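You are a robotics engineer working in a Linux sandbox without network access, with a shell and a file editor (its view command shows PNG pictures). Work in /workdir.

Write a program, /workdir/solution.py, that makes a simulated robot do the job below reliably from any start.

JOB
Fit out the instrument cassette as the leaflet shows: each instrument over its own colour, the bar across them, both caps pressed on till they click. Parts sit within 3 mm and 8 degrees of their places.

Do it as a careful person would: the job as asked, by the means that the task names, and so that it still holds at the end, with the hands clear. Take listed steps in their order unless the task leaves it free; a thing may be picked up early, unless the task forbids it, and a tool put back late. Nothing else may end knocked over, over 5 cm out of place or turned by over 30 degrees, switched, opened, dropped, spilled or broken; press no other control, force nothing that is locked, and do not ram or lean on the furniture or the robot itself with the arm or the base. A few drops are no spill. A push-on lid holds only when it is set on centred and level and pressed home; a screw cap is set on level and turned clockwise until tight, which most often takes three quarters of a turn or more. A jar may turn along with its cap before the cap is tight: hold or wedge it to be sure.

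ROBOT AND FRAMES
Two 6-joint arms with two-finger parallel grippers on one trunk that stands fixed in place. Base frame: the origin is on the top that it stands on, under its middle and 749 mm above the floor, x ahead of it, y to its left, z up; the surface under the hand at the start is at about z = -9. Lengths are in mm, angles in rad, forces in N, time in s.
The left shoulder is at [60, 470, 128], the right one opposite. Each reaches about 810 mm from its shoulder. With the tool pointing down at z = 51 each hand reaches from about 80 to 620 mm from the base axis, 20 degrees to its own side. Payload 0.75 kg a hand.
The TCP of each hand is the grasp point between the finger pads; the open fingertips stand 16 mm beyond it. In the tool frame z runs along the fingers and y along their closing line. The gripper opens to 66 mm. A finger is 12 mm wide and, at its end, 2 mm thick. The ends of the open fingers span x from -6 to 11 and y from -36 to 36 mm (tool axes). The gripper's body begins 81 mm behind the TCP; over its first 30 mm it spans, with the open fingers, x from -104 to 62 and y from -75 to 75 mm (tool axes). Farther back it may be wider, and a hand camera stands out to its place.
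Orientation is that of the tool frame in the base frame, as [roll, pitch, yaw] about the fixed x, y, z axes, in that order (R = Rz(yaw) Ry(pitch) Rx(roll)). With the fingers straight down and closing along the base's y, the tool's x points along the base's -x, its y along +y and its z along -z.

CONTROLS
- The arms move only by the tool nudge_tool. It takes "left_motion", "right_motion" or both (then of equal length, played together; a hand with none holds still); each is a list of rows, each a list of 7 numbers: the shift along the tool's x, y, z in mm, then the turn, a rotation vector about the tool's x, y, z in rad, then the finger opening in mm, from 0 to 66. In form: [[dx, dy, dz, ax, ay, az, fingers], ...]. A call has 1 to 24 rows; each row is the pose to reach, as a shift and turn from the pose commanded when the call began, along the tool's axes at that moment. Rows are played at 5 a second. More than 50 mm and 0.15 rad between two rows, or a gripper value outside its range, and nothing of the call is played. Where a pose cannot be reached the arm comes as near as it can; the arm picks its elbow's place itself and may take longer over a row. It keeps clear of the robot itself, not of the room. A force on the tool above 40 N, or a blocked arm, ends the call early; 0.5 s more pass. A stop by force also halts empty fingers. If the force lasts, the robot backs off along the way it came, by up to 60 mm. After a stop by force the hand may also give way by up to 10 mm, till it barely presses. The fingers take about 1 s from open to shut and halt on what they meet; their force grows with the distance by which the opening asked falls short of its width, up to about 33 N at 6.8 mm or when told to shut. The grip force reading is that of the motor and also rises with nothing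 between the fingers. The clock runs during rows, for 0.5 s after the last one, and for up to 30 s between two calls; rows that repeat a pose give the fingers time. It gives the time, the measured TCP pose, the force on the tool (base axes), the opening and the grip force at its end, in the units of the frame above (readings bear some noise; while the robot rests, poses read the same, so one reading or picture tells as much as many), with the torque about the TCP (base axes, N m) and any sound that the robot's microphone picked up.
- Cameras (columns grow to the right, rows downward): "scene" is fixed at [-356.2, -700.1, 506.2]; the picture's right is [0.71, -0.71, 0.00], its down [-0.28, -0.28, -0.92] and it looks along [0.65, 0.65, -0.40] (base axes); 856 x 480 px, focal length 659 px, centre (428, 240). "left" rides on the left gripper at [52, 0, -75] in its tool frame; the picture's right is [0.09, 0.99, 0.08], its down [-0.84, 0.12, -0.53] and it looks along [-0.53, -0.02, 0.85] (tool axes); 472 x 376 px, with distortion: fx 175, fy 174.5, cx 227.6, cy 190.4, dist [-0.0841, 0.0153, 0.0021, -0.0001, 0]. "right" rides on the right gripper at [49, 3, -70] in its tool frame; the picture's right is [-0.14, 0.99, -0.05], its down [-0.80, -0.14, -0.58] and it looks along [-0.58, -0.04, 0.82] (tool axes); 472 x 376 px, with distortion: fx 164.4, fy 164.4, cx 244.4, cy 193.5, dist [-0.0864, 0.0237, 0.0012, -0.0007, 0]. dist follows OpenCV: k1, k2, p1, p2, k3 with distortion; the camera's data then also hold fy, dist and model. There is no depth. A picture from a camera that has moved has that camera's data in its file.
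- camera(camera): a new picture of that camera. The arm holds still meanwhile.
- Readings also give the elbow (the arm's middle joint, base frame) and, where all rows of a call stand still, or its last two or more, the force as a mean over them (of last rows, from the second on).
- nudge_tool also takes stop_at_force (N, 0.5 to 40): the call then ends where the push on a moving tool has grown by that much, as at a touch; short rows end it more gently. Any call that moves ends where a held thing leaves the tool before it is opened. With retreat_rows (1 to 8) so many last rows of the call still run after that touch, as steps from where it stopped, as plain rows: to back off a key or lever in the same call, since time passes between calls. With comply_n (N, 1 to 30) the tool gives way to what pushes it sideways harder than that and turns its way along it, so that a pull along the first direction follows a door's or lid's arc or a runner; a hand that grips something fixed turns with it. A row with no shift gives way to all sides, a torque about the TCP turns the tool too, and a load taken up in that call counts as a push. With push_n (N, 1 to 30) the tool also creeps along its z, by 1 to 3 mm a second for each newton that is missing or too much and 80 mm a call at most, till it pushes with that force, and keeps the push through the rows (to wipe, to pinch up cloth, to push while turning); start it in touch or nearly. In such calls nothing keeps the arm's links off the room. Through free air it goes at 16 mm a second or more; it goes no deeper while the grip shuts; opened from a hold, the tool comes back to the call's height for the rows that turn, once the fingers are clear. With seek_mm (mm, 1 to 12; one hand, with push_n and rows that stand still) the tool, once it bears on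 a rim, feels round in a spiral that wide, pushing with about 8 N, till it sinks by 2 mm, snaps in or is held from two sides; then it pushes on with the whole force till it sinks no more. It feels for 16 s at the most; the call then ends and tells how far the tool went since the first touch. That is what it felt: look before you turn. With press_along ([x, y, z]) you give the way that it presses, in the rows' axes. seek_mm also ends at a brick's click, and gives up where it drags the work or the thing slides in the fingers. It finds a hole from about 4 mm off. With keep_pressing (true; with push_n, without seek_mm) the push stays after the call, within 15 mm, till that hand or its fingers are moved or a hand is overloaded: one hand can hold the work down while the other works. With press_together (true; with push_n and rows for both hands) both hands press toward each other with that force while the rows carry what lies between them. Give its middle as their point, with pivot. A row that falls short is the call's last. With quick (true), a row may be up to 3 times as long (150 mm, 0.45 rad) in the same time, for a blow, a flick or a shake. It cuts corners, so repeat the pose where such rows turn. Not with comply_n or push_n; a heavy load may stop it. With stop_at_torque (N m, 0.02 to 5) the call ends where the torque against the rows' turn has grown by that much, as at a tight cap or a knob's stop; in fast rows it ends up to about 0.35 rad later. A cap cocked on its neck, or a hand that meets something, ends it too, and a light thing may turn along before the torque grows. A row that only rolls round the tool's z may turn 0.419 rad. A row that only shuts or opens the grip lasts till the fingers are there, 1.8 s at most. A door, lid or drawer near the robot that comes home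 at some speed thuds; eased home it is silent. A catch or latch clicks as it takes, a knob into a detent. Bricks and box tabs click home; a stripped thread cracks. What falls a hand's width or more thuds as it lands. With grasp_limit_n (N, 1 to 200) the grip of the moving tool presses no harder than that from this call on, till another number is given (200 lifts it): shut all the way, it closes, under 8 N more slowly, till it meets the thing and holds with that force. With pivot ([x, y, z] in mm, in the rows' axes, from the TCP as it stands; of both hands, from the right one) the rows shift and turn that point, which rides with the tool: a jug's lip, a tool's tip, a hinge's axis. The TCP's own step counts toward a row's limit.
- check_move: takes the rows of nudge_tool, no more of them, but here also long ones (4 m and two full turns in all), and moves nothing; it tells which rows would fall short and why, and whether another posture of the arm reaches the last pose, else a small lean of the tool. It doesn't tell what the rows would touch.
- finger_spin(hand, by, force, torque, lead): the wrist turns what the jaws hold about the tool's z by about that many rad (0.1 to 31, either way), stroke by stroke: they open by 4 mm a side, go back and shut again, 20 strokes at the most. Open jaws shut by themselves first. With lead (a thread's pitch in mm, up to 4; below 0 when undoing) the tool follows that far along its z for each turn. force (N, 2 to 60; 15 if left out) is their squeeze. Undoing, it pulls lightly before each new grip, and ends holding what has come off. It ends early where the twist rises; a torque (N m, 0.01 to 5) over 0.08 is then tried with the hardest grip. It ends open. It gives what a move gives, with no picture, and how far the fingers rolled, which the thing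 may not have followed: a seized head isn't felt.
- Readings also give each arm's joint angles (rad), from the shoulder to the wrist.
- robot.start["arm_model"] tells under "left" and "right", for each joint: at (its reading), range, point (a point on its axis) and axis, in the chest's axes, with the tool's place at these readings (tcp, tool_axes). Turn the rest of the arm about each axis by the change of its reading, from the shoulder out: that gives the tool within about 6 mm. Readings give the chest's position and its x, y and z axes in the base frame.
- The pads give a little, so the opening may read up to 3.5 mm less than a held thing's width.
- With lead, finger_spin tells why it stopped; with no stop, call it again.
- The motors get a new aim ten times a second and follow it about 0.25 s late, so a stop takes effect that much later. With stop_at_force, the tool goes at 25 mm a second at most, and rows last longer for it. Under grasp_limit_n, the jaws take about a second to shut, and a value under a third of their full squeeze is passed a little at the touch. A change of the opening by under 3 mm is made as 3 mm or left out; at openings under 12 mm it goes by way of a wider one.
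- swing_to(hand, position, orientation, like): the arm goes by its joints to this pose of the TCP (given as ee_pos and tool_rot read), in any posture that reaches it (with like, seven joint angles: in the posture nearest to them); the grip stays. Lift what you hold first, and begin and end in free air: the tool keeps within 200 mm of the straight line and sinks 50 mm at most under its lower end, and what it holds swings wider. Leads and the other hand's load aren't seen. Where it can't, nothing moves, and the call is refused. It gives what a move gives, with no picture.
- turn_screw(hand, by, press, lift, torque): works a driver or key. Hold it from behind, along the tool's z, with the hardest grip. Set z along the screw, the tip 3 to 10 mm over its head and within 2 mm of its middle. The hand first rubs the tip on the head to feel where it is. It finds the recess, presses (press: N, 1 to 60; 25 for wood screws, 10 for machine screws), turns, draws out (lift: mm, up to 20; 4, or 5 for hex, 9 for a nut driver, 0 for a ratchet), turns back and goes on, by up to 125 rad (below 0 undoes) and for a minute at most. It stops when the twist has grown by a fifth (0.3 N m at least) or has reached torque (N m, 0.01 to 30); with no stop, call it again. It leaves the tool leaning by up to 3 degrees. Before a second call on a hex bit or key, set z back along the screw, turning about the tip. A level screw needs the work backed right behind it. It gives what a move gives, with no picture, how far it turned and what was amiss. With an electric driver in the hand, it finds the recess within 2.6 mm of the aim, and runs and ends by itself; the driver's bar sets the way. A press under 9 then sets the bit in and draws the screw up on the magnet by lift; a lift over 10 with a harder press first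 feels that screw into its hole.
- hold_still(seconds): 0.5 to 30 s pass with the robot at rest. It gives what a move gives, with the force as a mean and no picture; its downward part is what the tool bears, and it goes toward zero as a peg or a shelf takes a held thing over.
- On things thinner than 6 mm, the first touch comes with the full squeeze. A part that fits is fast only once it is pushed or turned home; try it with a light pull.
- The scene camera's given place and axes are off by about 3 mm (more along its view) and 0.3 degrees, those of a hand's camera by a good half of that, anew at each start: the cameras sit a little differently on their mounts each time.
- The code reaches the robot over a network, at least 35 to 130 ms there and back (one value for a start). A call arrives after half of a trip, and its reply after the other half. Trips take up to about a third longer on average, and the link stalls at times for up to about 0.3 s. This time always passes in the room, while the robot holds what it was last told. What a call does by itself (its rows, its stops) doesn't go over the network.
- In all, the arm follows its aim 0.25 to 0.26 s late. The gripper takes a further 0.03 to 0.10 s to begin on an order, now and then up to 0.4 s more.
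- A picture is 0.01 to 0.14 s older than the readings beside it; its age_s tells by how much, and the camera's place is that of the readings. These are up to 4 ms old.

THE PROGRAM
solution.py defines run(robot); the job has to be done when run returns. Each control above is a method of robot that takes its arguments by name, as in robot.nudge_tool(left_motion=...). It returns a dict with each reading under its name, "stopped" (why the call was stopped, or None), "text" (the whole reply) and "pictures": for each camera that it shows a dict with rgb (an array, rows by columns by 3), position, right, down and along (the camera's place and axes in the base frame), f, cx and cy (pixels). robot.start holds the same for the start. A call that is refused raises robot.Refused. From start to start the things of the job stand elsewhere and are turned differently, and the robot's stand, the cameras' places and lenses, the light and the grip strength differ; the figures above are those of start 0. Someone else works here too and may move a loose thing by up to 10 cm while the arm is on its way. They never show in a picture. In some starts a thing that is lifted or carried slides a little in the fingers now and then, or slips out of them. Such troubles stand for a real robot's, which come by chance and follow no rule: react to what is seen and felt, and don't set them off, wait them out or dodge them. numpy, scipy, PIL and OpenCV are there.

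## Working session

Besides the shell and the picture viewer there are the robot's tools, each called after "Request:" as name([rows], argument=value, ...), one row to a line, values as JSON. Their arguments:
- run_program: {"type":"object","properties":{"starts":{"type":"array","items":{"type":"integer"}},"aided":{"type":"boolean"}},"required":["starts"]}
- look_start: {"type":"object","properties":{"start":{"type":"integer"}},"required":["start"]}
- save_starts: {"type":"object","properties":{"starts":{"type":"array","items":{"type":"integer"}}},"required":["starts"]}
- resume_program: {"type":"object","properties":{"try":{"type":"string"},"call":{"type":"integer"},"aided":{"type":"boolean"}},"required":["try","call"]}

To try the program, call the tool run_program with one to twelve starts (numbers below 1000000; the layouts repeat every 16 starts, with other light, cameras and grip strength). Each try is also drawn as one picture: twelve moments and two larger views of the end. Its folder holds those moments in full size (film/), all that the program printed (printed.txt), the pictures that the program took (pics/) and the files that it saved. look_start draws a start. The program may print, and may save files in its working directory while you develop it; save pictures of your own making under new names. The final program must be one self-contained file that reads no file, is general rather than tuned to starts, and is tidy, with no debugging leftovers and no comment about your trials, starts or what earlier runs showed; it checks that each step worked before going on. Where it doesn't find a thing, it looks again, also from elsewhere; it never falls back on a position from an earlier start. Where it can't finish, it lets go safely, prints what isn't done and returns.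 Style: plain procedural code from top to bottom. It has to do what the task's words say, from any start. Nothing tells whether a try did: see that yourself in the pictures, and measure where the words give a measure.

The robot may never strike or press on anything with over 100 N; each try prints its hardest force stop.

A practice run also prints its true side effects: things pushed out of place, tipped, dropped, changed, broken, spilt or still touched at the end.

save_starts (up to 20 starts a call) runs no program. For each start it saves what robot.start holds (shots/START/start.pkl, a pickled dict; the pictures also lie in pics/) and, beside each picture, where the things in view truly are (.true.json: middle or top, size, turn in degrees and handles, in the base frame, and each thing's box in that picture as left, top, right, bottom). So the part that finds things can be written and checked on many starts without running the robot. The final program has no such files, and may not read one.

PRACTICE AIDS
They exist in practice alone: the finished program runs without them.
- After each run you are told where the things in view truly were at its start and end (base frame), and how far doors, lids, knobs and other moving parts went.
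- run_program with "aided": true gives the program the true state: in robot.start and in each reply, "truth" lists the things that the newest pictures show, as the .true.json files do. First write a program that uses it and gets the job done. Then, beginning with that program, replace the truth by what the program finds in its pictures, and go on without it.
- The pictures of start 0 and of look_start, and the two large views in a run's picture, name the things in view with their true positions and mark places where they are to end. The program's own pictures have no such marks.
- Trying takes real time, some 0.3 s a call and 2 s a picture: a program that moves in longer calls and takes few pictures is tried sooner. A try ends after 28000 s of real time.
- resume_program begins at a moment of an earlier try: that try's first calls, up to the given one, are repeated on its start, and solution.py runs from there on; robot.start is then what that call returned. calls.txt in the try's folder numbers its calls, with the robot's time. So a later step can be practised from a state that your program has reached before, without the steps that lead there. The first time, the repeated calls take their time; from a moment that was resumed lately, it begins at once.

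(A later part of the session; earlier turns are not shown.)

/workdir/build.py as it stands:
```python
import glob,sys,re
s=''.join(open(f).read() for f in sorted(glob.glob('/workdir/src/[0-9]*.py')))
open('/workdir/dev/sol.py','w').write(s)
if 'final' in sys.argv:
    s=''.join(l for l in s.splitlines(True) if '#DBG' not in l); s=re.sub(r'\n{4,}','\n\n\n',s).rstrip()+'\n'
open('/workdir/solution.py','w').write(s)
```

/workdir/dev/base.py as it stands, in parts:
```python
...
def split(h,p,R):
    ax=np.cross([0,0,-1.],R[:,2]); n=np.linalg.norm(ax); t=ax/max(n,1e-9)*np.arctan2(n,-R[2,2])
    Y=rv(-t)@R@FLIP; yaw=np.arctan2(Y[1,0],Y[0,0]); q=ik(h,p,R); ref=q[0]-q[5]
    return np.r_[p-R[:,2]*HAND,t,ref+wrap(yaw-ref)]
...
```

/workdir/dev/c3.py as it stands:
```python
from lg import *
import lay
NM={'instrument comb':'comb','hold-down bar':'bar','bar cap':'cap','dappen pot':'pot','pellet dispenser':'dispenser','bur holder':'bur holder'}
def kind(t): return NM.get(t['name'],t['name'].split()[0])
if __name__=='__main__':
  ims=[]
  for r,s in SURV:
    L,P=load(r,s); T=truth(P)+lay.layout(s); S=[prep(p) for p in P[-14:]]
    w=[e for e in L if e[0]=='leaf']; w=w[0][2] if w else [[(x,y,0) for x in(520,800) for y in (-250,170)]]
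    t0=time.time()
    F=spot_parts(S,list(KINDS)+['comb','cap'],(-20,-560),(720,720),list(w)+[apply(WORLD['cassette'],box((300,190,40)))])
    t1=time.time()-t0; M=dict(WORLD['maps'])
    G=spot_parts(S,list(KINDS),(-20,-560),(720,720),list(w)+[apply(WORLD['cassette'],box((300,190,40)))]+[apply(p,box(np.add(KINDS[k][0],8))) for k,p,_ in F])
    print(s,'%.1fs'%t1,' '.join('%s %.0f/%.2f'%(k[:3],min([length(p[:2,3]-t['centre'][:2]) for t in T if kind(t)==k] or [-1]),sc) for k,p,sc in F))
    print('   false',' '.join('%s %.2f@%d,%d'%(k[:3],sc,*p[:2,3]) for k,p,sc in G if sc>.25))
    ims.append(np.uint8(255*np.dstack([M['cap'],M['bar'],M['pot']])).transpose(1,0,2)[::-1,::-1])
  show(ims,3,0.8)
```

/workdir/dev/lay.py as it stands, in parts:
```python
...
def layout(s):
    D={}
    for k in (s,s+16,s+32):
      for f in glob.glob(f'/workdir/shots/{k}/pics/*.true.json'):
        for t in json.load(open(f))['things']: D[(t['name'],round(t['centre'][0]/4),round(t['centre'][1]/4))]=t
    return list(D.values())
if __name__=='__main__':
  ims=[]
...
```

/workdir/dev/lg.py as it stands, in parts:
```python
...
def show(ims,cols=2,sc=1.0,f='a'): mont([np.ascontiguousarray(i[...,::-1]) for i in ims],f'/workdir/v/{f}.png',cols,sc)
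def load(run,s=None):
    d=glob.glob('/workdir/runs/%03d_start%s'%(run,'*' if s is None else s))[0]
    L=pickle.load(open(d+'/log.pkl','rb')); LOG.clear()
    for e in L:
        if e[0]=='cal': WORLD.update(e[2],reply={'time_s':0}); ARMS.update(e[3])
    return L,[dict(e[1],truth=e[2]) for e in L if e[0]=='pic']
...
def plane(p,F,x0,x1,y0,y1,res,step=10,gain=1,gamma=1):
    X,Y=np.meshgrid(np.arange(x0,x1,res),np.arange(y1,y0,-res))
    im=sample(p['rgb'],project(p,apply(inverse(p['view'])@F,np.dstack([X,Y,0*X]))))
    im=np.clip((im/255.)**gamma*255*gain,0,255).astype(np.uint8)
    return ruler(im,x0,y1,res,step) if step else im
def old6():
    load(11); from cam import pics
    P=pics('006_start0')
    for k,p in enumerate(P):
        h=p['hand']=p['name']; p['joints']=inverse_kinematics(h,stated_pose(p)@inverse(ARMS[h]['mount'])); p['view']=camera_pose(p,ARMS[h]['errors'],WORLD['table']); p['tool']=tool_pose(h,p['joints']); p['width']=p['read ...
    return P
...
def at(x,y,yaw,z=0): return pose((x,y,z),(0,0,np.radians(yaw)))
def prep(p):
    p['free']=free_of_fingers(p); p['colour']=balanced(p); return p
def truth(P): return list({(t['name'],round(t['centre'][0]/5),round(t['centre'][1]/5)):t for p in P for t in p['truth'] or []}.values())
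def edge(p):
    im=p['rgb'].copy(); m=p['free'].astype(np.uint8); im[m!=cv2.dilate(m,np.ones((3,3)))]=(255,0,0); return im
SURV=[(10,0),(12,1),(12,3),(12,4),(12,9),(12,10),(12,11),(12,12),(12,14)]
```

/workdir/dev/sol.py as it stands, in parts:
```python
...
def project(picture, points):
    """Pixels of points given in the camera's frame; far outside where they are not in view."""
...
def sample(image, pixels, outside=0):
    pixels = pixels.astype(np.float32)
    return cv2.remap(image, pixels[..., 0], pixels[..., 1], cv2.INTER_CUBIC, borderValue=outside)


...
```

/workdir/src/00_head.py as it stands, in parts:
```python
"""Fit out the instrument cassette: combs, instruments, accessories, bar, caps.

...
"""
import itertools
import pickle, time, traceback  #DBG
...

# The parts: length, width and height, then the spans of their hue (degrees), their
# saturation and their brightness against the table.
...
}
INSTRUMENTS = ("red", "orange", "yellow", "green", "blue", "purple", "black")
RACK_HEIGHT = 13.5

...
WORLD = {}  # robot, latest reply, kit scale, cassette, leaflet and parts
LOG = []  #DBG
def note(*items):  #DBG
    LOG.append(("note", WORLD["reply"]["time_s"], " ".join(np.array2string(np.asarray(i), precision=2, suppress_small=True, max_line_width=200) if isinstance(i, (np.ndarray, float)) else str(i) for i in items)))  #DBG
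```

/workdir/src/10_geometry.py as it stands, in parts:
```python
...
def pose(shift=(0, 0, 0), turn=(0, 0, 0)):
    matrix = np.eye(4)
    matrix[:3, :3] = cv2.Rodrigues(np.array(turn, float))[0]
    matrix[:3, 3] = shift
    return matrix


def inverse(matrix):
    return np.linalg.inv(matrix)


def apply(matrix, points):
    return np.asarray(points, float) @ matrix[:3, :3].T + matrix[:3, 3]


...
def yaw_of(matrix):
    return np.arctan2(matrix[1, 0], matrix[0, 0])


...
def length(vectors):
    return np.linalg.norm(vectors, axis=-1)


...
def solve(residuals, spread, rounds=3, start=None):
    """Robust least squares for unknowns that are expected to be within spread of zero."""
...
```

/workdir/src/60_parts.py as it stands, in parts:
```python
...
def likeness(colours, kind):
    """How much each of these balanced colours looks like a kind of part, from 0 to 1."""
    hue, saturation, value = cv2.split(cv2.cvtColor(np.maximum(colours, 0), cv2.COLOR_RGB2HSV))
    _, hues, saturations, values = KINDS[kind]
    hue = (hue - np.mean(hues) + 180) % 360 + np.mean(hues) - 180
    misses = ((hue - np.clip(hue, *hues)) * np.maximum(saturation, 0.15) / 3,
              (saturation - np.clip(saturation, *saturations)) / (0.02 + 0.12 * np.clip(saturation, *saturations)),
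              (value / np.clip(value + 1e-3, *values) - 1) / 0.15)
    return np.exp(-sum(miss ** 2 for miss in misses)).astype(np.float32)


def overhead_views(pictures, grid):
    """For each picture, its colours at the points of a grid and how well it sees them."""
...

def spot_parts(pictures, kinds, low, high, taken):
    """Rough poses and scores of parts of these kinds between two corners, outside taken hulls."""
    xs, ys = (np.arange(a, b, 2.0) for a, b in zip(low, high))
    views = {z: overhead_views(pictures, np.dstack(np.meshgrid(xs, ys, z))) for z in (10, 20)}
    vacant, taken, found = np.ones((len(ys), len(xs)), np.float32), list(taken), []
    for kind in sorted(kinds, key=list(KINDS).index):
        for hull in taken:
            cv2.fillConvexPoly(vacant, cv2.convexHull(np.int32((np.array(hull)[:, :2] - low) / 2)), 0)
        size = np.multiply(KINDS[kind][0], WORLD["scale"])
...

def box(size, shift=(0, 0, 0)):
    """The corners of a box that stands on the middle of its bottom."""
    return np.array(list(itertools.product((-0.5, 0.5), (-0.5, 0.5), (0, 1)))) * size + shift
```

View /workdir/v/a.png

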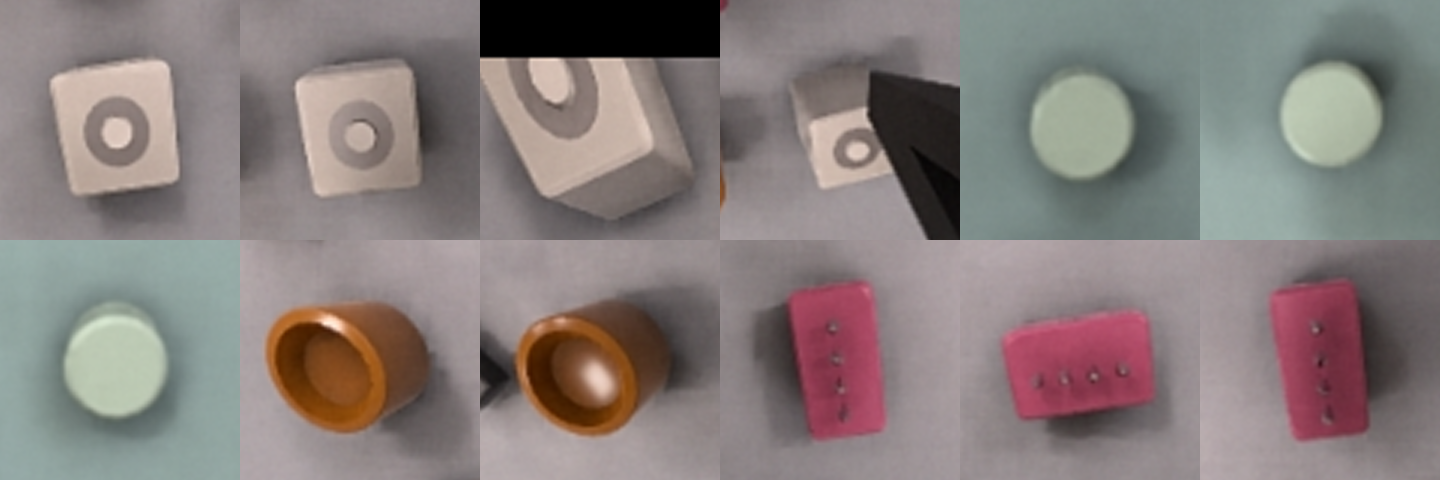

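```bash
cd /workdir && python3 - <<'E'
s=open('src/00_head.py').read()
a=s.index('# The parts: length'); b=s.index('INSTRUMENTS =')
s=s[:a]+'''# The parts: length, width and height; the spans of their hue (degrees), saturation and
# brightness against the table; the mix of red, green and blue that sets them off.
Kind = collections.namedtuple("Kind", "size hues saturations values contrast")
HANDLE = (108, 11, 11)
KINDS = {
    "comb": Kind((184.7, 13.3, 20.3), (168, 196), (0.36, 1), (0.2, 1.5), (-2.4, 1, 1)),
    "red": Kind(HANDLE, (-1, 13), (0.56, 1), (0.5, 4), (1, -1.2, 0)),
    "orange": Kind(HANDLE, (20, 34), (0.74, 1), (0.7, 4), (1, 0, -1)),
    "yellow": Kind(HANDLE, (42, 58), (0.62, 1), (0.6, 4), (0, 1, -1)),
    "green": Kind(HANDLE, (112, 150), (0.38, 1), (0.35, 4), (-1.7, 1.5, 0)),
    "blue": Kind(HANDLE, (208, 236), (0.45, 1), (0.4, 4), (-1.2, 0, 1)),
    "purple": Kind(HANDLE, (260, 296), (0.34, 1), (0.35, 4), (0, -1.5, 1.3)),
    "bur holder": Kind((36, 21, 28), (-27, -10), (0.4, 1), (0.4, 4), (1.3, -1.5, 0)),
    "bar": Kind((223, 15.3, 11.4), (-180, 180), (0, 0.14), (0.2, 0.68), (-1, -1, -0.5)),
    "black": Kind(HANDLE, (-180, 180), (0, 0.25), (0, 0.48), (-3, 0, 1.5)),
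    "pot": Kind((29, 29, 33), (17, 33), (0.68, 1), (0.3, 4), (1, 0, -1.2)),
    "dispenser": Kind((27, 27, 31), (10, 65), (0.06, 0.24), (1.05, 4), (1.2, 0.6, -0.6)),
    "cap": Kind((19, 19, 15.4), (10, 65), (0.06, 0.24), (0.95, 4), (1.2, 0.6, -0.6)),
}
'''+s[b:]
s=s.replace('import itertools','import collections\nimport itertools')
open('src/00_head.py','w').write(s)
s=open('src/60_parts.py').read()
s=s.replace('_, hues, saturations, values = KINDS[kind]','_, hues, saturations, values, _ = KINDS[kind]')
a=s.index('def box(')
open('src/10_geometry.py','a').write(s[a:])
open('src/60_parts.py','w').write(s[:a])
E
cat > src/55_outline.py <<'E'
# ---------------------------------------------------------------- measuring a part

def solids_of(kind):
    """The convex pieces of a part that show a clear outline, each as an array of corners."""
    size, circle = KINDS[kind].size, np.exp(2j * np.pi * np.arange(24) / 24)
    if kind in INSTRUMENTS:
        sections = (-54, 2.5), (-47, 5.5), (47, 5.5), (54, 2.5)
        solids = [[(x, r * c.real, 5.5 + r * c.imag) for x, r in sections for c in circle]]
    elif kind == "comb":
        teeth = [(x, 13, 8) for x in TEETH] + [(x, 7.8, 3) for x in (-88.4, 88.4)]
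        solids = [box((*size[:2], 9.3))] + [
            np.vstack([box((foot, size[1], 17), (x, 0, 0)), box((top, *size[1:]), (x, 0, 0))])
            for x, foot, top in teeth]
    elif kind == "pot":
        solids = [[(14.5 * c.real, 14.5 * c.imag, z) for z in (0.5, 32.5) for c in circle]]
    elif kind == "cap":
        solids = [[(9.1 * c.real, 9.1 * c.imag, 14.8) for c in circle]]
    elif kind == "dispenser":
        solids = [box((26.2, 26.2, 0), (0, 0, 30.5))]
    else:
        solids = [box(size)]
    return [np.multiply(solid, WORLD["scale"]) for solid in solids]


def outline(solids, eye):
    """Points on the outline of the solids as seen from eye, and the outline's direction there."""
    def shadow(points):
        return np.float32((points[:, :2] - eye[:2]) * eye[2] / (eye[2] - points[:, 2:]))

    rims = [solid[cv2.convexHull(shadow(solid), returnPoints=False)[:, 0]] for solid in solids]
    points, directions = [], []
    for rim in rims:
        sides = np.roll(rim, -1, axis=0) - rim
        starts = np.r_[0, np.cumsum(length(sides))]
        spots = np.arange(0.7, starts[-1], 1.5)
        index = np.searchsorted(starts, spots) - 1
        directions.append(sides[index] / length(sides[index])[:, None])
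        points.append(rim[index] + directions[-1] * (spots - starts[index])[:, None])
    points, directions = np.vstack(points), np.vstack(directions)
    spots = shadow(points) @ (1, 1j)
    spots -= 0.8j * np.exp(1j * np.angle(shadow(points + directions) @ (1, 1j) - spots))
    covered = np.zeros(len(points), bool)
    for rim in rims:
        corners = shadow(rim) @ (1, 1j)
        covered |= np.all(((spots[:, None] - corners) * (np.roll(corners, -1) - corners).conj()).imag > 0, axis=1)
    return points[~covered], directions[~covered]


def find_edges(picture, kind, place, reach):
    """Outline points in view, the pixels of the best edges within reach mm, normals, strengths."""
    to_camera = inverse(picture["view"]) @ place
    points, directions = outline(solids_of(kind), inverse(to_camera)[:3, 3])
    pixels = project(picture, apply(to_camera, points))
    normals = (project(picture, apply(to_camera, points + 0.1 * directions)) - pixels)[:, ::-1] * (-1, 1)
    normals /= length(normals)[:, None] + 1e-9
    span = np.maximum(reach * picture["f"] / length(apply(to_camera, points)), 1.5)[:, None]
    steps = np.arange(-np.ceil(span.max()) - 1.5, np.ceil(span.max()) + 2, 0.5)
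    lines = pixels[:, None] + normals[:, None] * steps[:, None]
    profile, free = sample(picture["colour"], lines) @ KINDS[kind].contrast, sample(picture["free"], lines) > 0.9
    drop = (profile[:, :-3] - profile[:, 3:]) * (free[:, :-3] & free[:, 3:])
    steps = steps[:-3] + 0.75
    best = (drop / (1 + (steps / span) ** 4))[:, 1:-1].argmax(1) + 1
    before, peak, after = (drop[np.arange(len(best)), best + i] for i in (-1, 0, 1))
    offsets = steps[best] + np.clip(0.25 * (after - before) / (abs(2 * peak - before - after) + 1e-9), -0.5, 0.5)
    seen = np.all(free[:, len(steps) // 2 - 1:len(steps) // 2 + 4], axis=1)
    return points[seen], (pixels + normals * offsets[:, None])[seen], normals[seen], peak[seen]


def fit_part(pictures, kind, place, spread, reaches=(6, 3, 1.5), frame=None):
    """Fit a part's pose, free by spread about a frame (its own by default), to its edges.

    Returns the pose and the share of the outline in view that lies on sharp edges.
    """
    frame = place if frame is None else frame
    offset, x, support = inverse(frame) @ place, np.zeros(7), 0
    for reach in reaches:
        edges = [(picture, *find_edges(picture, kind, place, reach)) for picture in pictures]
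        weights = np.clip(np.concatenate([edge[4] for edge in edges]) / SHARP_EDGE, 0.01, 1)
        if len(weights) < 12:
            return place, 0

        def misfit(x):
            moved = frame @ pose(x[:3], x[3:6]) @ offset
            return weights / 0.4 * np.concatenate([
                ((project(picture, apply(inverse(picture["view"]) @ moved, points)) - pixels) * normals).sum(1) + x[6]
                for picture, points, pixels, normals, _ in edges])

        x = solve(misfit, np.r_[spread, 0.1] + 1e-6, 3, x)
        place = frame @ pose(x[:3], x[3:6]) @ offset
        support = np.sum(weights ** 2 * (abs(misfit(x)) < 2 * weights)) / (len(weights) + 3)
    WORLD["edges"] = edges, x, misfit(x)  #DBG
    return place, support


E
sed -i 's/^RACK_HEIGHT = 13.5/RACK_HEIGHT = 13.5\nTEETH = (-65, -39, -13, 13, 39, 65)\nSHARP_EDGE = 0.25/' src/00_head.py; python3 build.py
cat >> dev/lg.py <<'E'
def overlay(p,k,place,n=300,pad=14,edges=True,m=None):
    tc=inverse(p['view'])@place; pts,_=outline(solids_of(k),inverse(tc)[:3,3]); px=project(p,apply(tc,pts)); q=np.clip(px[px[:,0]>-1e3],0,(471,375))
    if not len(q): return np.zeros((n,m or n,3),np.uint8)
    m=m or n; c=(q.min(0)+q.max(0))/2; z=min(m/(np.ptp(q[:,0])+2*pad),n/(np.ptp(q[:,1])+2*pad)); A=np.array([[z,0,m/2-c[0]*z],[0,z,n/2-c[1]*z]])
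    im=cv2.warpAffine(p['rgb'],A,(m,n),flags=cv2.INTER_CUBIC)
    for a in px: cv2.circle(im,tuple(np.int32(16*(A@np.r_[a,1]))),10,(255,255,0) if k!='yellow' else (0,0,255),-1,cv2.LINE_AA,4)
    return im
def label(im,t): cv2.putText(im,t,(3,14),0,.45,(255,255,255),1,cv2.LINE_AA); return im
E
cat > dev/c5.py <<'E'
from lg import *
import lay
from c3 import kind
P=old6(); T=lay.layout(0)+truth(load(10,0)[1]); load(11); ims=[]
for i,k in ((10,'dispenser'),(9,'dispenser'),(8,'dispenser'),(15,'cap'),(16,'cap'),(7,'pot'),(9,'pot'),(12,'pot'),(8,'bur holder'),(7,'bur holder'),(11,'bur holder'),(3,'comb'),(4,'comb'),(5,'comb'),(0,'comb'),(11,'bar'),(12,'bar'),(13,'bar'),(14,'bar'),(18,'purple'),(18,'yellow'),(19,'black'),(23,'black'),(21,'orange'),(25,'orange'),(20,'red'),(20,'green'),(19,'blue')):
    p=prep(P[i]); t=min([t for t in T if kind(t)==k],key=lambda t:length(p['tool'][:2,3]-t['centre'][:2]))
    ins=k in INSTRUMENTS; pl=at(*t['centre'][:2],t['yaw']+90*ins,RACK_HEIGHT*ins); t0=time.time()
    q,s=fit_part([p],k,pl,(10,10,0,0,0,.2 if k not in('cap','pot') else 0)); e,x,m=WORLD['edges']; t0=time.time()-t0
    q2,s2=fit_part([p],k,q,(10,10,3,0,0,.2 if k not in('cap','pot') else 0))
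    print(i,k,q[:2,3],'%.1f'%np.degrees(yaw_of(q)),'sup %.2f swell %.2f edge %.2f rms %.2f %.0fms'%(s,x[6],np.median(e[0][4]),np.median(abs(m))*.4,t0*1e3),'zfree %.1f %.2f'%(q2[2,3],s2))
    ims.append(label(overlay(p,k,q,240),'%d %s'%(i,k)))
show(ims,7)
E
cd dev; rm -f ../v/a.png; python3 c5.py
```

```text
10 dispenser [ 420.66 -224.15] -36.2 sup 0.88 swell 0.54 edge 0.56 rms 0.20 7ms zfree 4.4 0.86
9 dispenser [ 420.82 -224.19] -36.4 sup 0.91 swell 0.41 edge 0.36 rms 0.22 6ms zfree 3.2 0.90
8 dispenser [ 421.05 -224.09] -35.8 sup 0.88 swell 0.28 edge 0.48 rms 0.14 7ms zfree 3.6 0.88
15 cap [465.53 255.32] 51.0 sup 0.92 swell 0.48 edge 0.41 rms 0.23 7ms zfree 4.0 0.92
16 cap [465.96 255.9 ] 51.0 sup 0.93 swell 0.64 edge 0.46 rms 0.39 6ms zfree 5.5 0.93
7 pot [ 387.7  -270.92] 80.0 sup 0.72 swell -0.53 edge 0.26 rms 0.16 7ms zfree -4.0 0.70
9 pot [ 388.06 -270.96] 80.0 sup 0.65 swell -0.45 edge 0.30 rms 0.13 7ms zfree -3.2 0.66
12 pot [ 387.95 -271.37] 80.0 sup 0.85 swell -0.54 edge 0.29 rms 0.16 7ms zfree -3.7 0.87
8 bur holder [ 343.17 -211.88] -45.2 sup 0.87 swell -0.18 edge 0.35 rms 0.24 7ms zfree -2.7 0.89
7 bur holder [ 343.72 -211.36] -45.3 sup 0.96 swell -0.54 edge 0.35 rms 0.31 7ms zfree -3.1 0.86
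11 bur holder [ 343.76 -212.39] -45.8 sup 0.65 swell -0.94 edge 0.24 rms 0.23 7ms zfree -4.5 0.73
3 comb [ 184.6  -120.85] -99.3 sup 0.97 swell 0.05 edge 0.34 rms 0.20 15ms zfree -0.5 0.97
4 comb [ 185.05 -120.48] -99.3 sup 0.94 swell -0.13 edge 0.33 rms 0.17 15ms zfree -0.5 0.95
5 comb [ 185.03 -120.34] -99.3 sup 0.95 swell -0.11 edge 0.33 rms 0.14 15ms zfree -0.6 0.94
0 comb [ 184.89 -120.43] -99.3 sup 0.91 swell 0.02 edge 0.35 rms 0.19 16ms zfree 0.0 0.91
11 bar [ 258.01 -297.21] -5.5 sup 0.83 swell 0.11 edge 0.66 rms 0.12 9ms zfree 1.3 0.82
12 bar [ 258.4  -297.04] -5.6 sup 0.98 swell -0.22 edge 0.63 rms 0.12 10ms zfree -3.0 0.98
13 bar [ 256.98 -296.85] -5.6 sup 0.84 swell -0.02 edge 0.66 rms 0.15 10ms zfree 1.5 0.84
14 bar [ 258.73 -297.03] -5.5 sup 0.78 swell -0.13 edge 0.49 rms 0.30 10ms zfree -0.8 0.84
18 purple [310.26 243.72] -176.0 sup 0.67 swell 0.29 edge 0.23 rms 0.29 8ms zfree 13.3 0.68
18 yellow [313.86 203.49] -175.9 sup 0.67 swell 0.10 edge 0.23 rms 0.20 9ms zfree 12.7 0.69
19 black [308.69 283.75] 4.1 sup 0.61 swell 0.23 edge 0.34 rms 0.23 9ms zfree 12.8 0.61
23 black [308.92 283.73] 3.9 sup 0.72 swell 0.08 edge 0.34 rms 0.19 8ms zfree 12.7 0.75
21 orange [296.85 445.01] 4.1 sup 0.78 swell 0.21 edge 0.27 rms 0.29 9ms zfree 13.2 0.77
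25 orange [296.73 444.95] 4.0 sup 0.66 swell 0.19 edge 0.22 rms 0.22 9ms zfree 12.6 0.70
20 red [301.31 365.16] 4.0 sup 0.63 swell 0.04 edge 0.24 rms 0.28 9ms zfree 12.7 0.61
20 green [299.43 404.95] 3.9 sup 0.82 swell 0.15 edge 0.28 rms 0.22 9ms zfree 13.1 0.81
19 blue [305.   324.51] 4.0 sup 0.86 swell 0.28 edge 0.33 rms 0.27 9ms zfree 13.2 0.86
```

View /workdir/v/a.png

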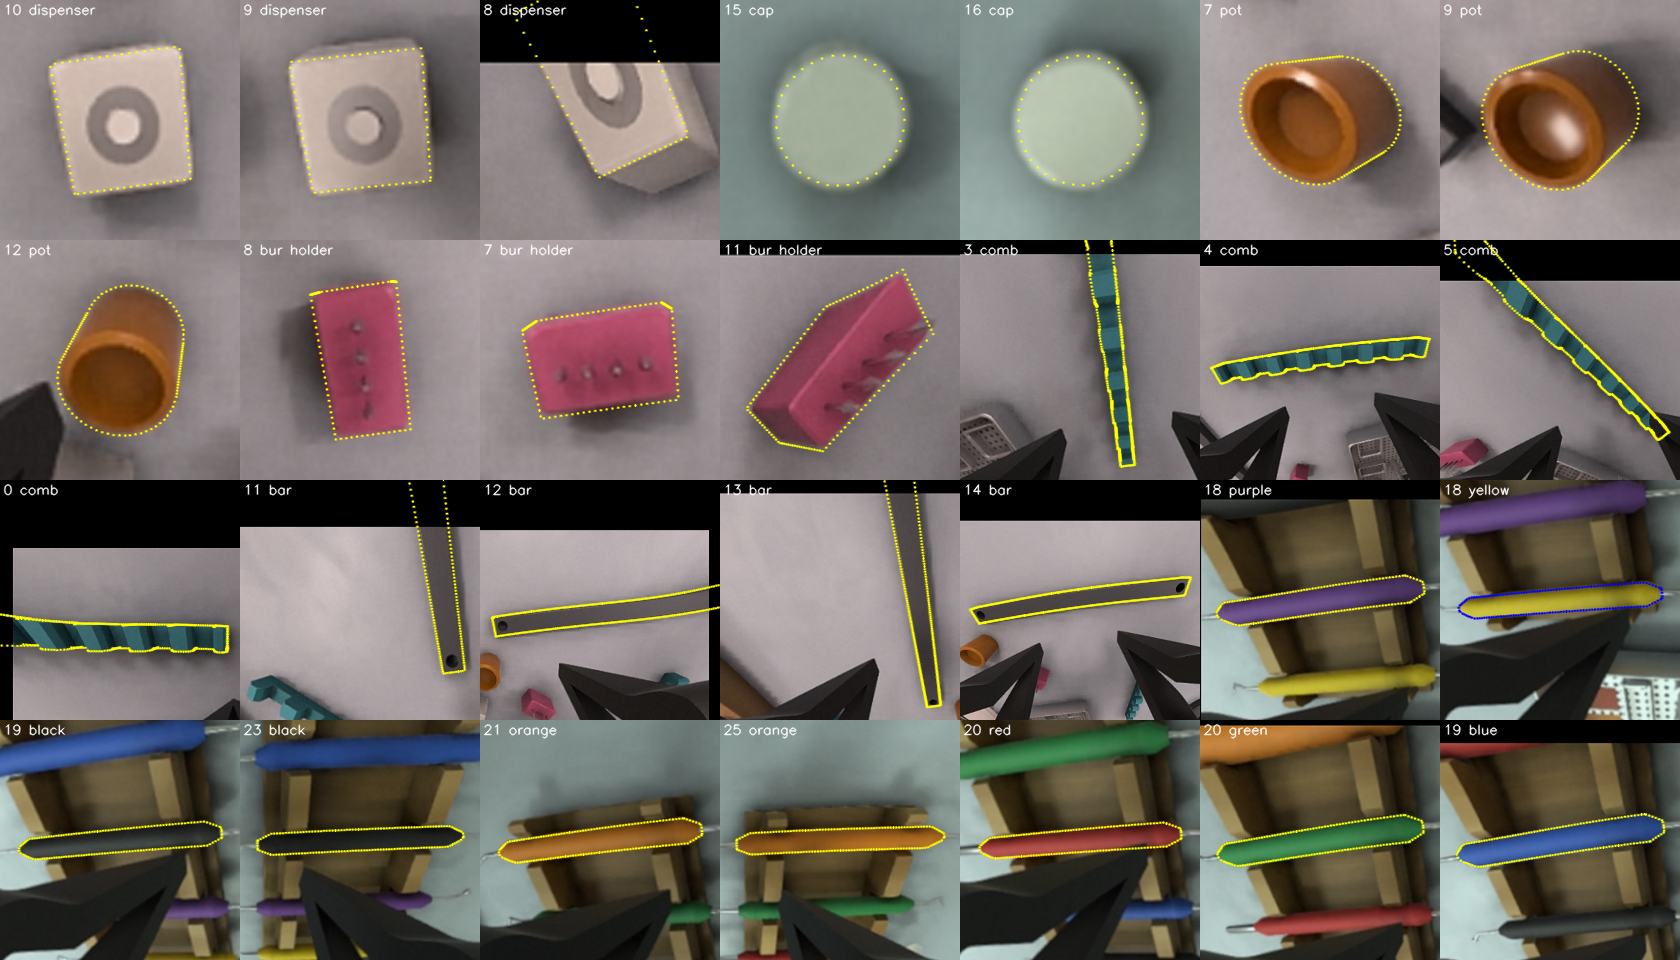

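```bash
cd /workdir && python3 - <<'E'
s=open('src/55_outline.py').read()
s=s.replace("[[(14.5 * c.real, 14.5 * c.imag, z) for z in (0.5, 32.5) for c in circle]]","[[(14.2 * c.real, 14.2 * c.imag, z) for z in (1, 32) for c in circle]]")
s=s.replace("[[(9.1 * c.real, 9.1 * c.imag, 14.8) for c in circle]]","[[(9.5 * c.real, 9.5 * c.imag, 14.5) for c in circle]]")
s=s.replace("box((26.2, 26.2, 0), (0, 0, 30.5))]","box((26.8, 26.8, 0), (0, 0, 30.5))]")
open('src/55_outline.py','w').write(s)
s=open('src/00_head.py').read()
s=s.replace("SHARP_EDGE = 0.25","SHARP_EDGE = 0.2").replace("Kind((36, 21, 28)","Kind((35.4, 20.2, 27.5)")
open('src/00_head.py','w').write(s)
s=open('src/60_parts.py').read()
s=s[:s.index('def spot_parts')]+'''def extent(kind, place, margin=0):
    """The corners of a box round a part, an instrument's tips included."""
    size = (158, 15, 11) if kind in INSTRUMENTS else np.add(KINDS[kind].size, (0, 0, 13 * (kind == "bur holder")))
    return apply(place, box(np.multiply(size, WORLD["scale"]) + 2 * margin, (0, 0, -margin)))


def best_matches(alike, clutter, size):
    """Score, cell and yaw of the best spots that are alike over this size and clear around it."""
    cells = np.argsort(alike - cv2.GaussianBlur(clutter, (0, 0), size[1] / 2), axis=None)[-2000:]
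    cells = np.c_[cells % alike.shape[1], cells // alike.shape[1]]
    along, (end, side) = np.linspace(-1, 1, 12), size[:2] / 2 + 7
    middle = along * (size[0] / 2 - size[1] / 4)
    lines = np.r_[middle + 0.25j * size[1] * (-1) ** np.arange(12),
                  middle + 1j * side, middle - 1j * side, 2j * along + end, 2j * along - end] / MAP_CELL
    yaws, scores = np.arange(0, np.pi, 6 / size[0]), []
    for probes in np.outer(np.exp(1j * yaws), lines):
        probes = cells[:, None] + np.c_[probes.real, probes.imag]
        around = sample(clutter, probes[:, 12:]).reshape(-1, 2, 2, 12).mean(3).max(2)
        scores.append(sample(alike, probes[:, :12]).mean(1) - around @ (0.6, 0.2))
    yaws, scores, matches = yaws[np.argmax(scores, axis=0)], np.max(scores, axis=0), []
    while scores.max() > 0.15 and len(matches) < 6:
        best = scores.argmax()
        matches.append((scores[best], cells[best], yaws[best]))
        away = (cells - cells[best]) @ (1, 1j) * np.exp(-1j * yaws[best]) * MAP_CELL
        scores[(abs(away.real) < end) & (abs(away.imag) < side)] = 0
    return matches


def spot_parts(pictures, kinds, low, high, taken):
    """Kind and pose of those of these parts that show between two corners, off the taken hulls."""
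    xs, ys = (np.arange(a, b, MAP_CELL) for a, b in zip(low, high))
    views = {z: overhead_views(pictures, np.dstack(np.meshgrid(xs, ys, z))) for z in (11, 21)}
    vacant, found = np.ones((len(ys), len(xs)), np.float32), []
    for kind in sorted(kinds, key=list(KINDS).index):
        for hull in taken:
            cv2.fillConvexPoly(vacant, cv2.convexHull(np.int32((np.array(hull)[:, :2] - low) / MAP_CELL)), 0)
        size = np.multiply(KINDS[kind].size, WORLD["scale"])
        foot = RACK_HEIGHT * WORLD["scale"] * (kind in INSTRUMENTS)
        colours, weights = zip(*views[11 if foot + size[2] < 22 else 21])
        shares = np.float32(weights / (sum(weights) + 0.02))
        clutter = alike = sum(likeness(c, kind) * share for c, share in zip(colours, shares))
        if kind in ("bar", "dispenser", "cap"):
            gaudy = sum((np.ptp(c, axis=2) > 0.3 * c.max(2)) * share for c, share in zip(colours, shares))
            clutter = np.maximum(alike, 1.3 * gaudy)
        candidates = []
        for score, (i, j), yaw in best_matches(alike * vacant, clutter, size):
            place = pose((xs[i], ys[j], foot), (0, 0, yaw))
            best = [k for k in np.argsort(-shares[:, j, i])[:3] if shares[k, j, i] > 0]
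            fits = [fit_part([pictures[k]], kind, place, freedom(kind)) for k in best]
            support = np.average([fit[1] for fit in fits], weights=shares[best, j, i])
            candidates.append((score ** 0.5 * support, max(fits, key=lambda fit: fit[1])[0]))
        score, place = max(candidates, key=lambda candidate: candidate[0], default=(0, None))
        note("spot", kind, *["%.2f@%d,%d" % (c[0], *c[1][:2, 3]) for c in sorted(candidates, key=lambda c: -c[0])[:3]])  #DBG
        if score > 0.3:
            found.append((kind, place))
            taken = [extent(kind, place, 4)]
    return found


def freedom(kind):
    """How far the shift and turn of a part that lies at rest may differ from a rough guess."""
    if kind in INSTRUMENTS:
        return 10, 10, 1, 0, 0.01, 0.2
    return 10, 10, 0.3, 0, 0, 0.2 * (kind not in ("pot", "cap"))


'''
open('src/60_parts.py','w').write(s)
E
sed -i 's/^SHARP_EDGE = 0.2/SHARP_EDGE = 0.2\nMAP_CELL = 2.0/' src/00_head.py; python3 build.py
cat > dev/c3.py <<'E'
from lg import *
import lay
NM={'instrument comb':'comb','hold-down bar':'bar','bar cap':'cap','dappen pot':'pot','pellet dispenser':'dispenser','bur holder':'bur holder'}
def kind(t): return NM.get(t['name'],t['name'].split()[0])
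if __name__=='__main__':
  ims=[]
  for r,s in SURV:
    L,P=load(r,s); T=truth(P)+lay.layout(s); S=[prep(p) for p in P[-14:]]
    w=[e for e in L if e[0]=='leaf']; w=w[0][2] if w else [[(x,y,0) for x in(520,800) for y in (-250,170)]]
    t0=time.time()
    F=spot_parts(S,list(KINDS)+['comb','cap'],(10,-560),(720,720),list(w)+[apply(WORLD['cassette'],box((300,190,40)))])
    print(s,'%.1fs'%(time.time()-t0),len(F),'err',[round(min([length(p[:2,3]-t['centre'][:2]) for t in T if kind(t)==k] or [-1])) for k,p in F])
    N=[e[2].replace('bur ','').split()[1:] for e in LOG if e[0]=='note']
    print('   ',' | '.join(n[0][:3]+' '+' '.join(a[1:4] if i==0 else a[1:] for i,a in enumerate(n[1:]) if float(a[:4])>.25 or i==0) for n in N[1:]))
E
cd dev; python3 c3.py
```

```text
0 6.3s 15 err [1, 1, 1, 2, 2, 2, 1, 2, 1, 1, 3, 1, 0, 1, 1]
    com .93 | red .98 | ora .94 | yel .96 | gre .95 | blu .96 | pur .96 | hol .92 | bar .86 .54@662,-438 .27@343,557 | bla .77 .60@129,-497 .34@337,-485 | pot .93 | dis .83 .28@545,458 | cap .94 .92@560,464 | cap .92
1 6.6s 15 err [2, 1, 5, 5, 3, 3, 4, 3, 1, 38, 4, 1, 3, 7, 6]
    com .93 | red .96 | ora .89 | yel .93 | gre .97 | blu .96 | pur .97 | hol .87 | bar .54 .35@429,21 | bla .88 .55@402,-551 .31@421,675 | pot .85 | dis .91 | cap .90 .82@147,577 | cap .82
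3 6.1s 15 err [1, 2, 1, 0, 0, 1, 0, 1, 1, 1, 0, 1, 1, 1, 1]
    com .96 | red .98 | ora .85 | yel .97 | gre .97 | blu .98 | pur .98 | hol .89 | bar .91 .61@465,77 .30@329,210 | bla .80 .36@140,395 .32@126,-384 | pot .94 | dis .81 | cap .94 .91@497,34 | cap .91
4 6.0s 15 err [2, 3, 1, 1, 1, 2, 0, 2, 2, 2, 3, 2, 2, 2, 2]
    com .84 | red .99 | ora .88 | yel .90 | gre .98 | blu .96 | pur .95 | hol .89 | bar .89 | bla .88 .52@140,-21 .35@378,-437 | pot .94 | dis .91 .39@513,-512 .32@517,-527 | cap .93 .92@522,540 .38@514,-555 | cap .92 .38@514,-555 .37@512,-507
9 5.9s 15 err [4, 6, 5, 5, 6, 7, 6, 7, 9, 10, 5, 7, 10, 9, 9]
    com .93 | red .95 | ora .91 | yel .89 | gre .98 | blu .96 | pur .98 | hol .95 | bar .46 .45@703,-363 | bla .76 .64@138,-524 .62@360,-493 | pot .85 .31@369,367 .28@316,360 | dis .57 .39@503,-299 .30@519,354 | cap .93 .92@491,-38 | cap .92
10 5.9s 15 err [2, 1, 2, 2, 2, 2, 2, 1, 1, 373, 2, 2, 3, 2, 2]
    com .95 | red .98 | ora .87 | yel .88 | gre .98 | blu .98 | pur .96 | hol .67 | bar .63 .43@146,-235 .39@469,147 | bla .71 .59@167,-455 .47@119,-483 | pot .96 | dis .92 .37@205,492 .33@438,-553 | cap .91 .80@392,248 .36@447,-555 | cap .80 .36@447,-555
11 5.8s 15 err [1, 1, 1, 2, 1, 0, 1, 1, 0, 363, 1, 1, 0, 1, 1]
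    com .95 | red .94 | ora .88 | yel .94 | gre .99 | blu .98 | pur .97 | hol .79 | bar .42 | bla .86 .46@247,-180 .42@394,-434 | pot .79 | dis .93 | cap .92 .91@553,510 | cap .91
12 5.9s 14 err [6, 6, 6, 6, 6, 4, 6, 5, 5, 6, 5, 5, 6, 6]
    com .95 | red .98 | ora .93 | yel .96 | gre .98 | blu .96 | pur .97 | hol .81 | bar .24 | bla .80 .41@316,-405 .40@349,-455 | pot .83 | dis .89 .40@552,387 | cap .92 .88@568,387 | cap .88
14 6.4s 15 err [2, 3, 4, 3, 3, 4, 4, 5, 4, 325, 4, 4, 4, 4, 4]
    com .93 | red .98 | ora .86 | yel .97 | gre .99 | blu .98 | pur .92 | hol .93 | bar .60 .57@337,-237 | bla .86 .49@136,-526 .44@398,-548 | pot .92 | dis .84 .34@570,383 .34@496,173 | cap .92 .89@508,176 .38@534,-261 | cap .89 .38@534,-261
```

```bash
cd /workdir/dev; cat > c6.py <<'E'
from lg import *
import lay
from c3 import kind
ims=[]
for r,s in [(12,1),(12,9),(12,10),(12,11),(12,12),(12,14)]:
    L,P=load(r,s); T=lay.layout(s); S=[prep(p) for p in P[-7:]]; t=[t for t in T if kind(t)=='bar'][0]
    pl=at(*t['centre'][:2],t['yaw']); R=[(fit_part([p],'bar',pl,freedom('bar'),(9,4,2)),p) for p in S]
    print(s,[round(a[0][1],2) for a in R],[ (cv2.cvtColor(sample(p['colour'],project(p,apply(inverse(p['view'])@q,[[(x,0,11) for x in(-60,0,60)]]))),cv2.COLOR_RGB2HSV)[0,1,1:]) for (q,_),p in R][:4])
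    for (q,sp),p in sorted(R,key=lambda a:length(a[1]['view'][:2,3]-pl[:2,3]))[:1]: ims.append(overlay(p,'bar',q,260))
show(ims,6)
E
rm -f ../v/a.png; python3 c6.py
```

```text
1 [np.float64(0.93), np.float64(0.98), np.float64(0.98), np.float64(0.92), np.float64(0.93), 0, np.float64(0.98)] [array([0.11, 0.32], dtype=float32), array([0.05, 0.52], dtype=float32), array([0.05, 0.6 ], dtype=float32), array([0.07, 0.55], dtype=float32)]
9 [np.float64(0.98), np.float64(0.81), np.float64(0.38), np.float64(0.76), np.float64(0.83), np.float64(0.78), np.float64(0.95)] [array([0.06, 0.53], dtype=float32), array([0.04, 0.74], dtype=float32), array([0., 0.], dtype=float32), array([0.04, 0.77], dtype=float32)]
10 [np.float64(0.98), np.float64(0.98), np.float64(0.99), np.float64(0.99), np.float64(0.93), 0, np.float64(0.98)] [array([0.02, 0.57], dtype=float32), array([0.01, 0.55], dtype=float32), array([0.01, 0.55], dtype=float32), array([0.03, 0.56], dtype=float32)]
11 [np.float64(0.98), np.float64(0.96), np.float64(0.9), np.float64(0.99), np.float64(0.97), np.float64(0.98), np.float64(0.96)] [array([0.03, 0.4 ], dtype=float32), array([0.03, 0.45], dtype=float32), array([0.01, 0.48], dtype=float32), array([0.02, 0.57], dtype=float32)]
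12 [np.float64(0.98), np.float64(0.93), np.float64(0.93), np.float64(0.91), np.float64(0.89), np.float64(0.91), np.float64(0.96)] [array([0.07, 0.5 ], dtype=float32), array([0.05, 0.66], dtype=float32), array([0., 0.], dtype=float32), array([0.03, 0.76], dtype=float32)]
14 [np.float64(0.99), np.float64(0.91), np.float64(0.79), np.float64(0.91), np.float64(0.74), np.float64(0.98), np.float64(0.98)] [array([0.01, 0.44], dtype=float32), array([0.05, 0.6 ], dtype=float32), array([0., 0.], dtype=float32), array([0.04, 0.7 ], dtype=float32)]
```

View /workdir/v/a.png

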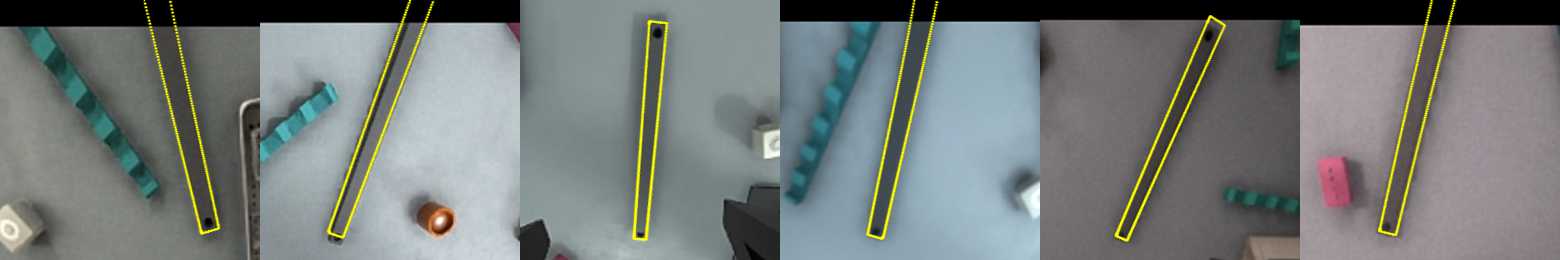

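```bash
cd /workdir && python3 - <<'E'
s=open('src/55_outline.py').read()
s=s.replace('''    """Outline points in view, the pixels of the best edges within reach mm, normals, strengths."""''','''    """For the points of a part's outline that are in view, the best edge within reach mm."""''')
s=s.replace('''    return points[seen], (pixels + normals * offsets[:, None])[seen], normals[seen], peak[seen]''','''    return {"picture": picture, "points": points[seen], "normals": normals[seen], "strength": peak[seen],
            "pixels": (pixels + normals * offsets[:, None])[seen], "at_end": abs(directions[seen, 0]) < 0.95}''')
a=s.index('    offset, x, support = inverse')
s=s[:a]+'''    offset, x = inverse(frame) @ place, np.zeros(7)
    for reach in reaches:
        edges = [find_edges(picture, kind, place, reach) for picture in pictures]
        weights = np.clip(np.concatenate([edge["strength"] for edge in edges]) / SHARP_EDGE, 0.01, 1)
        if len(weights) < 12:
            return place, 0

        def misfit(x):
            moved, misses = frame @ pose(x[:3], x[3:6]) @ offset, []
            for edge in edges:
                pixels = project(edge["picture"], apply(inverse(edge["picture"]["view"]) @ moved, edge["points"]))
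                misses.append(((pixels - edge["pixels"]) * edge["normals"]).sum(1) + x[6])
            return np.concatenate(misses) * weights / 0.4

        x = solve(misfit, np.r_[spread, 0.1] + 1e-6, 3, x)
        place = frame @ pose(x[:3], x[3:6]) @ offset
    sharp = weights ** 2 * (abs(misfit(x)) < 2.2 * weights)
    at_end = np.concatenate([edge["at_end"] for edge in edges])
    WORLD["edges"] = edges, x, misfit(x)  #DBG
    return place, np.mean([sharp[group].sum() / (group.sum() + 1) for group in (at_end, ~at_end)])


'''
open('src/55_outline.py','w').write(s)
s=open('src/60_parts.py').read()
s=s.replace('''    cells = np.argsort(alike - cv2.GaussianBlur(clutter, (0, 0), size[1] / 2), axis=None)[-2000:]
    cells = np.c_[cells % alike.shape[1], cells // alike.shape[1]]
''','''    cells = np.argwhere(alike - 0.8 * cv2.GaussianBlur(clutter, (0, 0), size[1] / 2) > 0.25)[:, ::-1]
    cells = np.r_[cells[::1 + len(cells) // 6000], [(0, 0)]]
''')
open('src/60_parts.py','w').write(s)
E
python3 build.py; cd dev; python3 c3.py
```

```text
0 5.6s 15 err [1, 1, 1, 2, 2, 2, 2, 2, 1, 1, 3, 1, 0, 2, 1]
    com .94 | red .98 | ora .95 | yel .96 | gre .96 | blu .96 | pur .95 | hol .93 | bar .82 .31@661,-446 | bla .81 .52@129,-497 .42@123,565 | pot .90 | dis .85 .48@371,-540 .27@544,456 | cap .93 .91@560,464 | cap .91
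1 5.6s 15 err [2, 1, 5, 5, 3, 3, 4, 3, 1, 4, 4, 2, 3, 7, 6]
    com .94 | red .97 | ora .92 | yel .96 | gre .97 | blu .96 | pur .98 | hol .88 | bar .62 .37@321,253 .30@76,-466 | bla .86 .41@400,-555 .34@126,562 | pot .84 .27@257,351 | dis .93 .26@157,568 | cap .89 .82@147,577 | cap .82
3 4.8s 15 err [1, 2, 1, 1, 0, 1, 1, 1, 1, 1, 0, 1, 1, 1, 1]
    com .96 | red .98 | ora .85 | yel .98 | gre .98 | blu .98 | pur .99 | hol .91 | bar .89 .41@465,77 .39@347,213 | bla .82 .28@9,3 | pot .91 | dis .82 | cap .94 .91@497,34 | cap .91
4 4.9s 15 err [2, 3, 1, 1, 1, 2, 0, 2, 2, 2, 3, 3, 2, 2, 2]
    com .87 | red .99 | ora .91 | yel .92 | gre .98 | blu .98 | pur .98 | hol .91 | bar .85 | bla .88 .37@123,557 .27@454,34 | pot .93 .26@298,376 | dis .92 .41@513,-512 .34@518,528 | cap .93 .91@522,540 .44@512,-507 | cap .91 .44@512,-507 .44@509,-548
9 4.7s 15 err [4, 6, 5, 5, 6, 7, 8, 7, 9, 8, 5, 7, 11, 9, 9]
    com .98 | red .96 | ora .92 | yel .92 | gre .98 | blu .96 | pur .96 | hol .96 | bar .59 .28@693,-441 | bla .77 .55@138,-524 .52@355,-493 | pot .77 | dis .59 .54@504,-299 .32@516,352 | cap .92 .91@491,-38 | cap .91
10 4.7s 15 err [2, 1, 2, 2, 2, 3, 2, 1, 1, 1, 3, 2, 3, 2, 2]
    com .96 | red .99 | ora .90 | yel .91 | gre .98 | blu .97 | pur .94 | hol .68 | bar .74 .39@458,33 .30@167,465 | bla .71 .55@455,89 .49@453,36 | pot .94 | dis .93 .43@204,492 .35@445,-551 | cap .88 .80@392,248 .32@441,-550 | cap .80 .32@441,-550 .31@512,575
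11 4.7s 15 err [1, 1, 0, 2, 1, 0, 1, 1, 0, 0, 1, 1, 0, 1, 1]
    com .95 | red .96 | ora .91 | yel .96 | gre .99 | blu .98 | pur .98 | hol .80 | bar .81 .36@384,224 | bla .85 .52@481,137 .37@352,478 | pot .65 | dis .94 .29@537,507 .28@564,286 | cap .92 .91@553,510 | cap .91
12 4.5s 15 err [6, 6, 6, 6, 6, 4, 6, 5, 5, 5, 6, 5, 5, 6, 6]
    com .95 | red .98 | ora .94 | yel .96 | gre .98 | blu .97 | pur .97 | hol .81 | bar .56 .45@167,467 .34@154,458 | bla .85 .44@311,-397 .41@345,-448 | pot .83 | dis .90 .45@553,387 | cap .91 .87@568,387 | cap .88
14 4.8s 15 err [2, 3, 4, 4, 3, 3, 3, 5, 4, 2, 4, 3, 4, 4, 4]
    com .93 | red .98 | ora .88 | yel .97 | gre .99 | blu .98 | pur .93 | hol .95 | bar .74 .51@367,-560 | bla .86 .49@409,-546 .38@352,-547 | pot .90 | dis .86 .37@496,173 .36@570,383 | cap .90 .87@508,176 .35@534,-261 | cap .87 .35@534,-261 .26@461,-448
```

```bash
cd /workdir/dev; cat > c7.py <<'E'
from lg import *
import lay
from c3 import kind
P=old6(); T=lay.layout(0)+truth(load(10,0)[1]); load(11); ims=[]
print(WORLD['scale'])
for k,I in (('red',(20,24)),('orange',(21,25)),('yellow',(18,22)),('green',(20,24)),('blue',(19,23)),('purple',(18,22)),('black',(19,23))):
  for i in I[:1]:
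    p=prep(P[i]); t=[t for t in T if kind(t)==k][0]; print(k,t['yaw'])
    pl=at(*t['centre'][:2],t['yaw']+90,RACK_HEIGHT); q,s=fit_part([p],k,pl,freedom(k)); F=q@pose((0,0,5.5))@np.diag([WORLD['scale']]*3+[1])
    ims+=[label(plane(p,F,-84,-46,-12,12,.1,5,1.3),k),plane(p,F,46,84,-12,12,.1,5,1.3)]
show(ims,4)
E
rm -f ../v/a.png; python3 c7.py
```

```text
0.9959307807041731
red -86.0
orange -86.0
yellow 94.0
green -86.0
blue -86.0
purple 94.0
black -86.0
```

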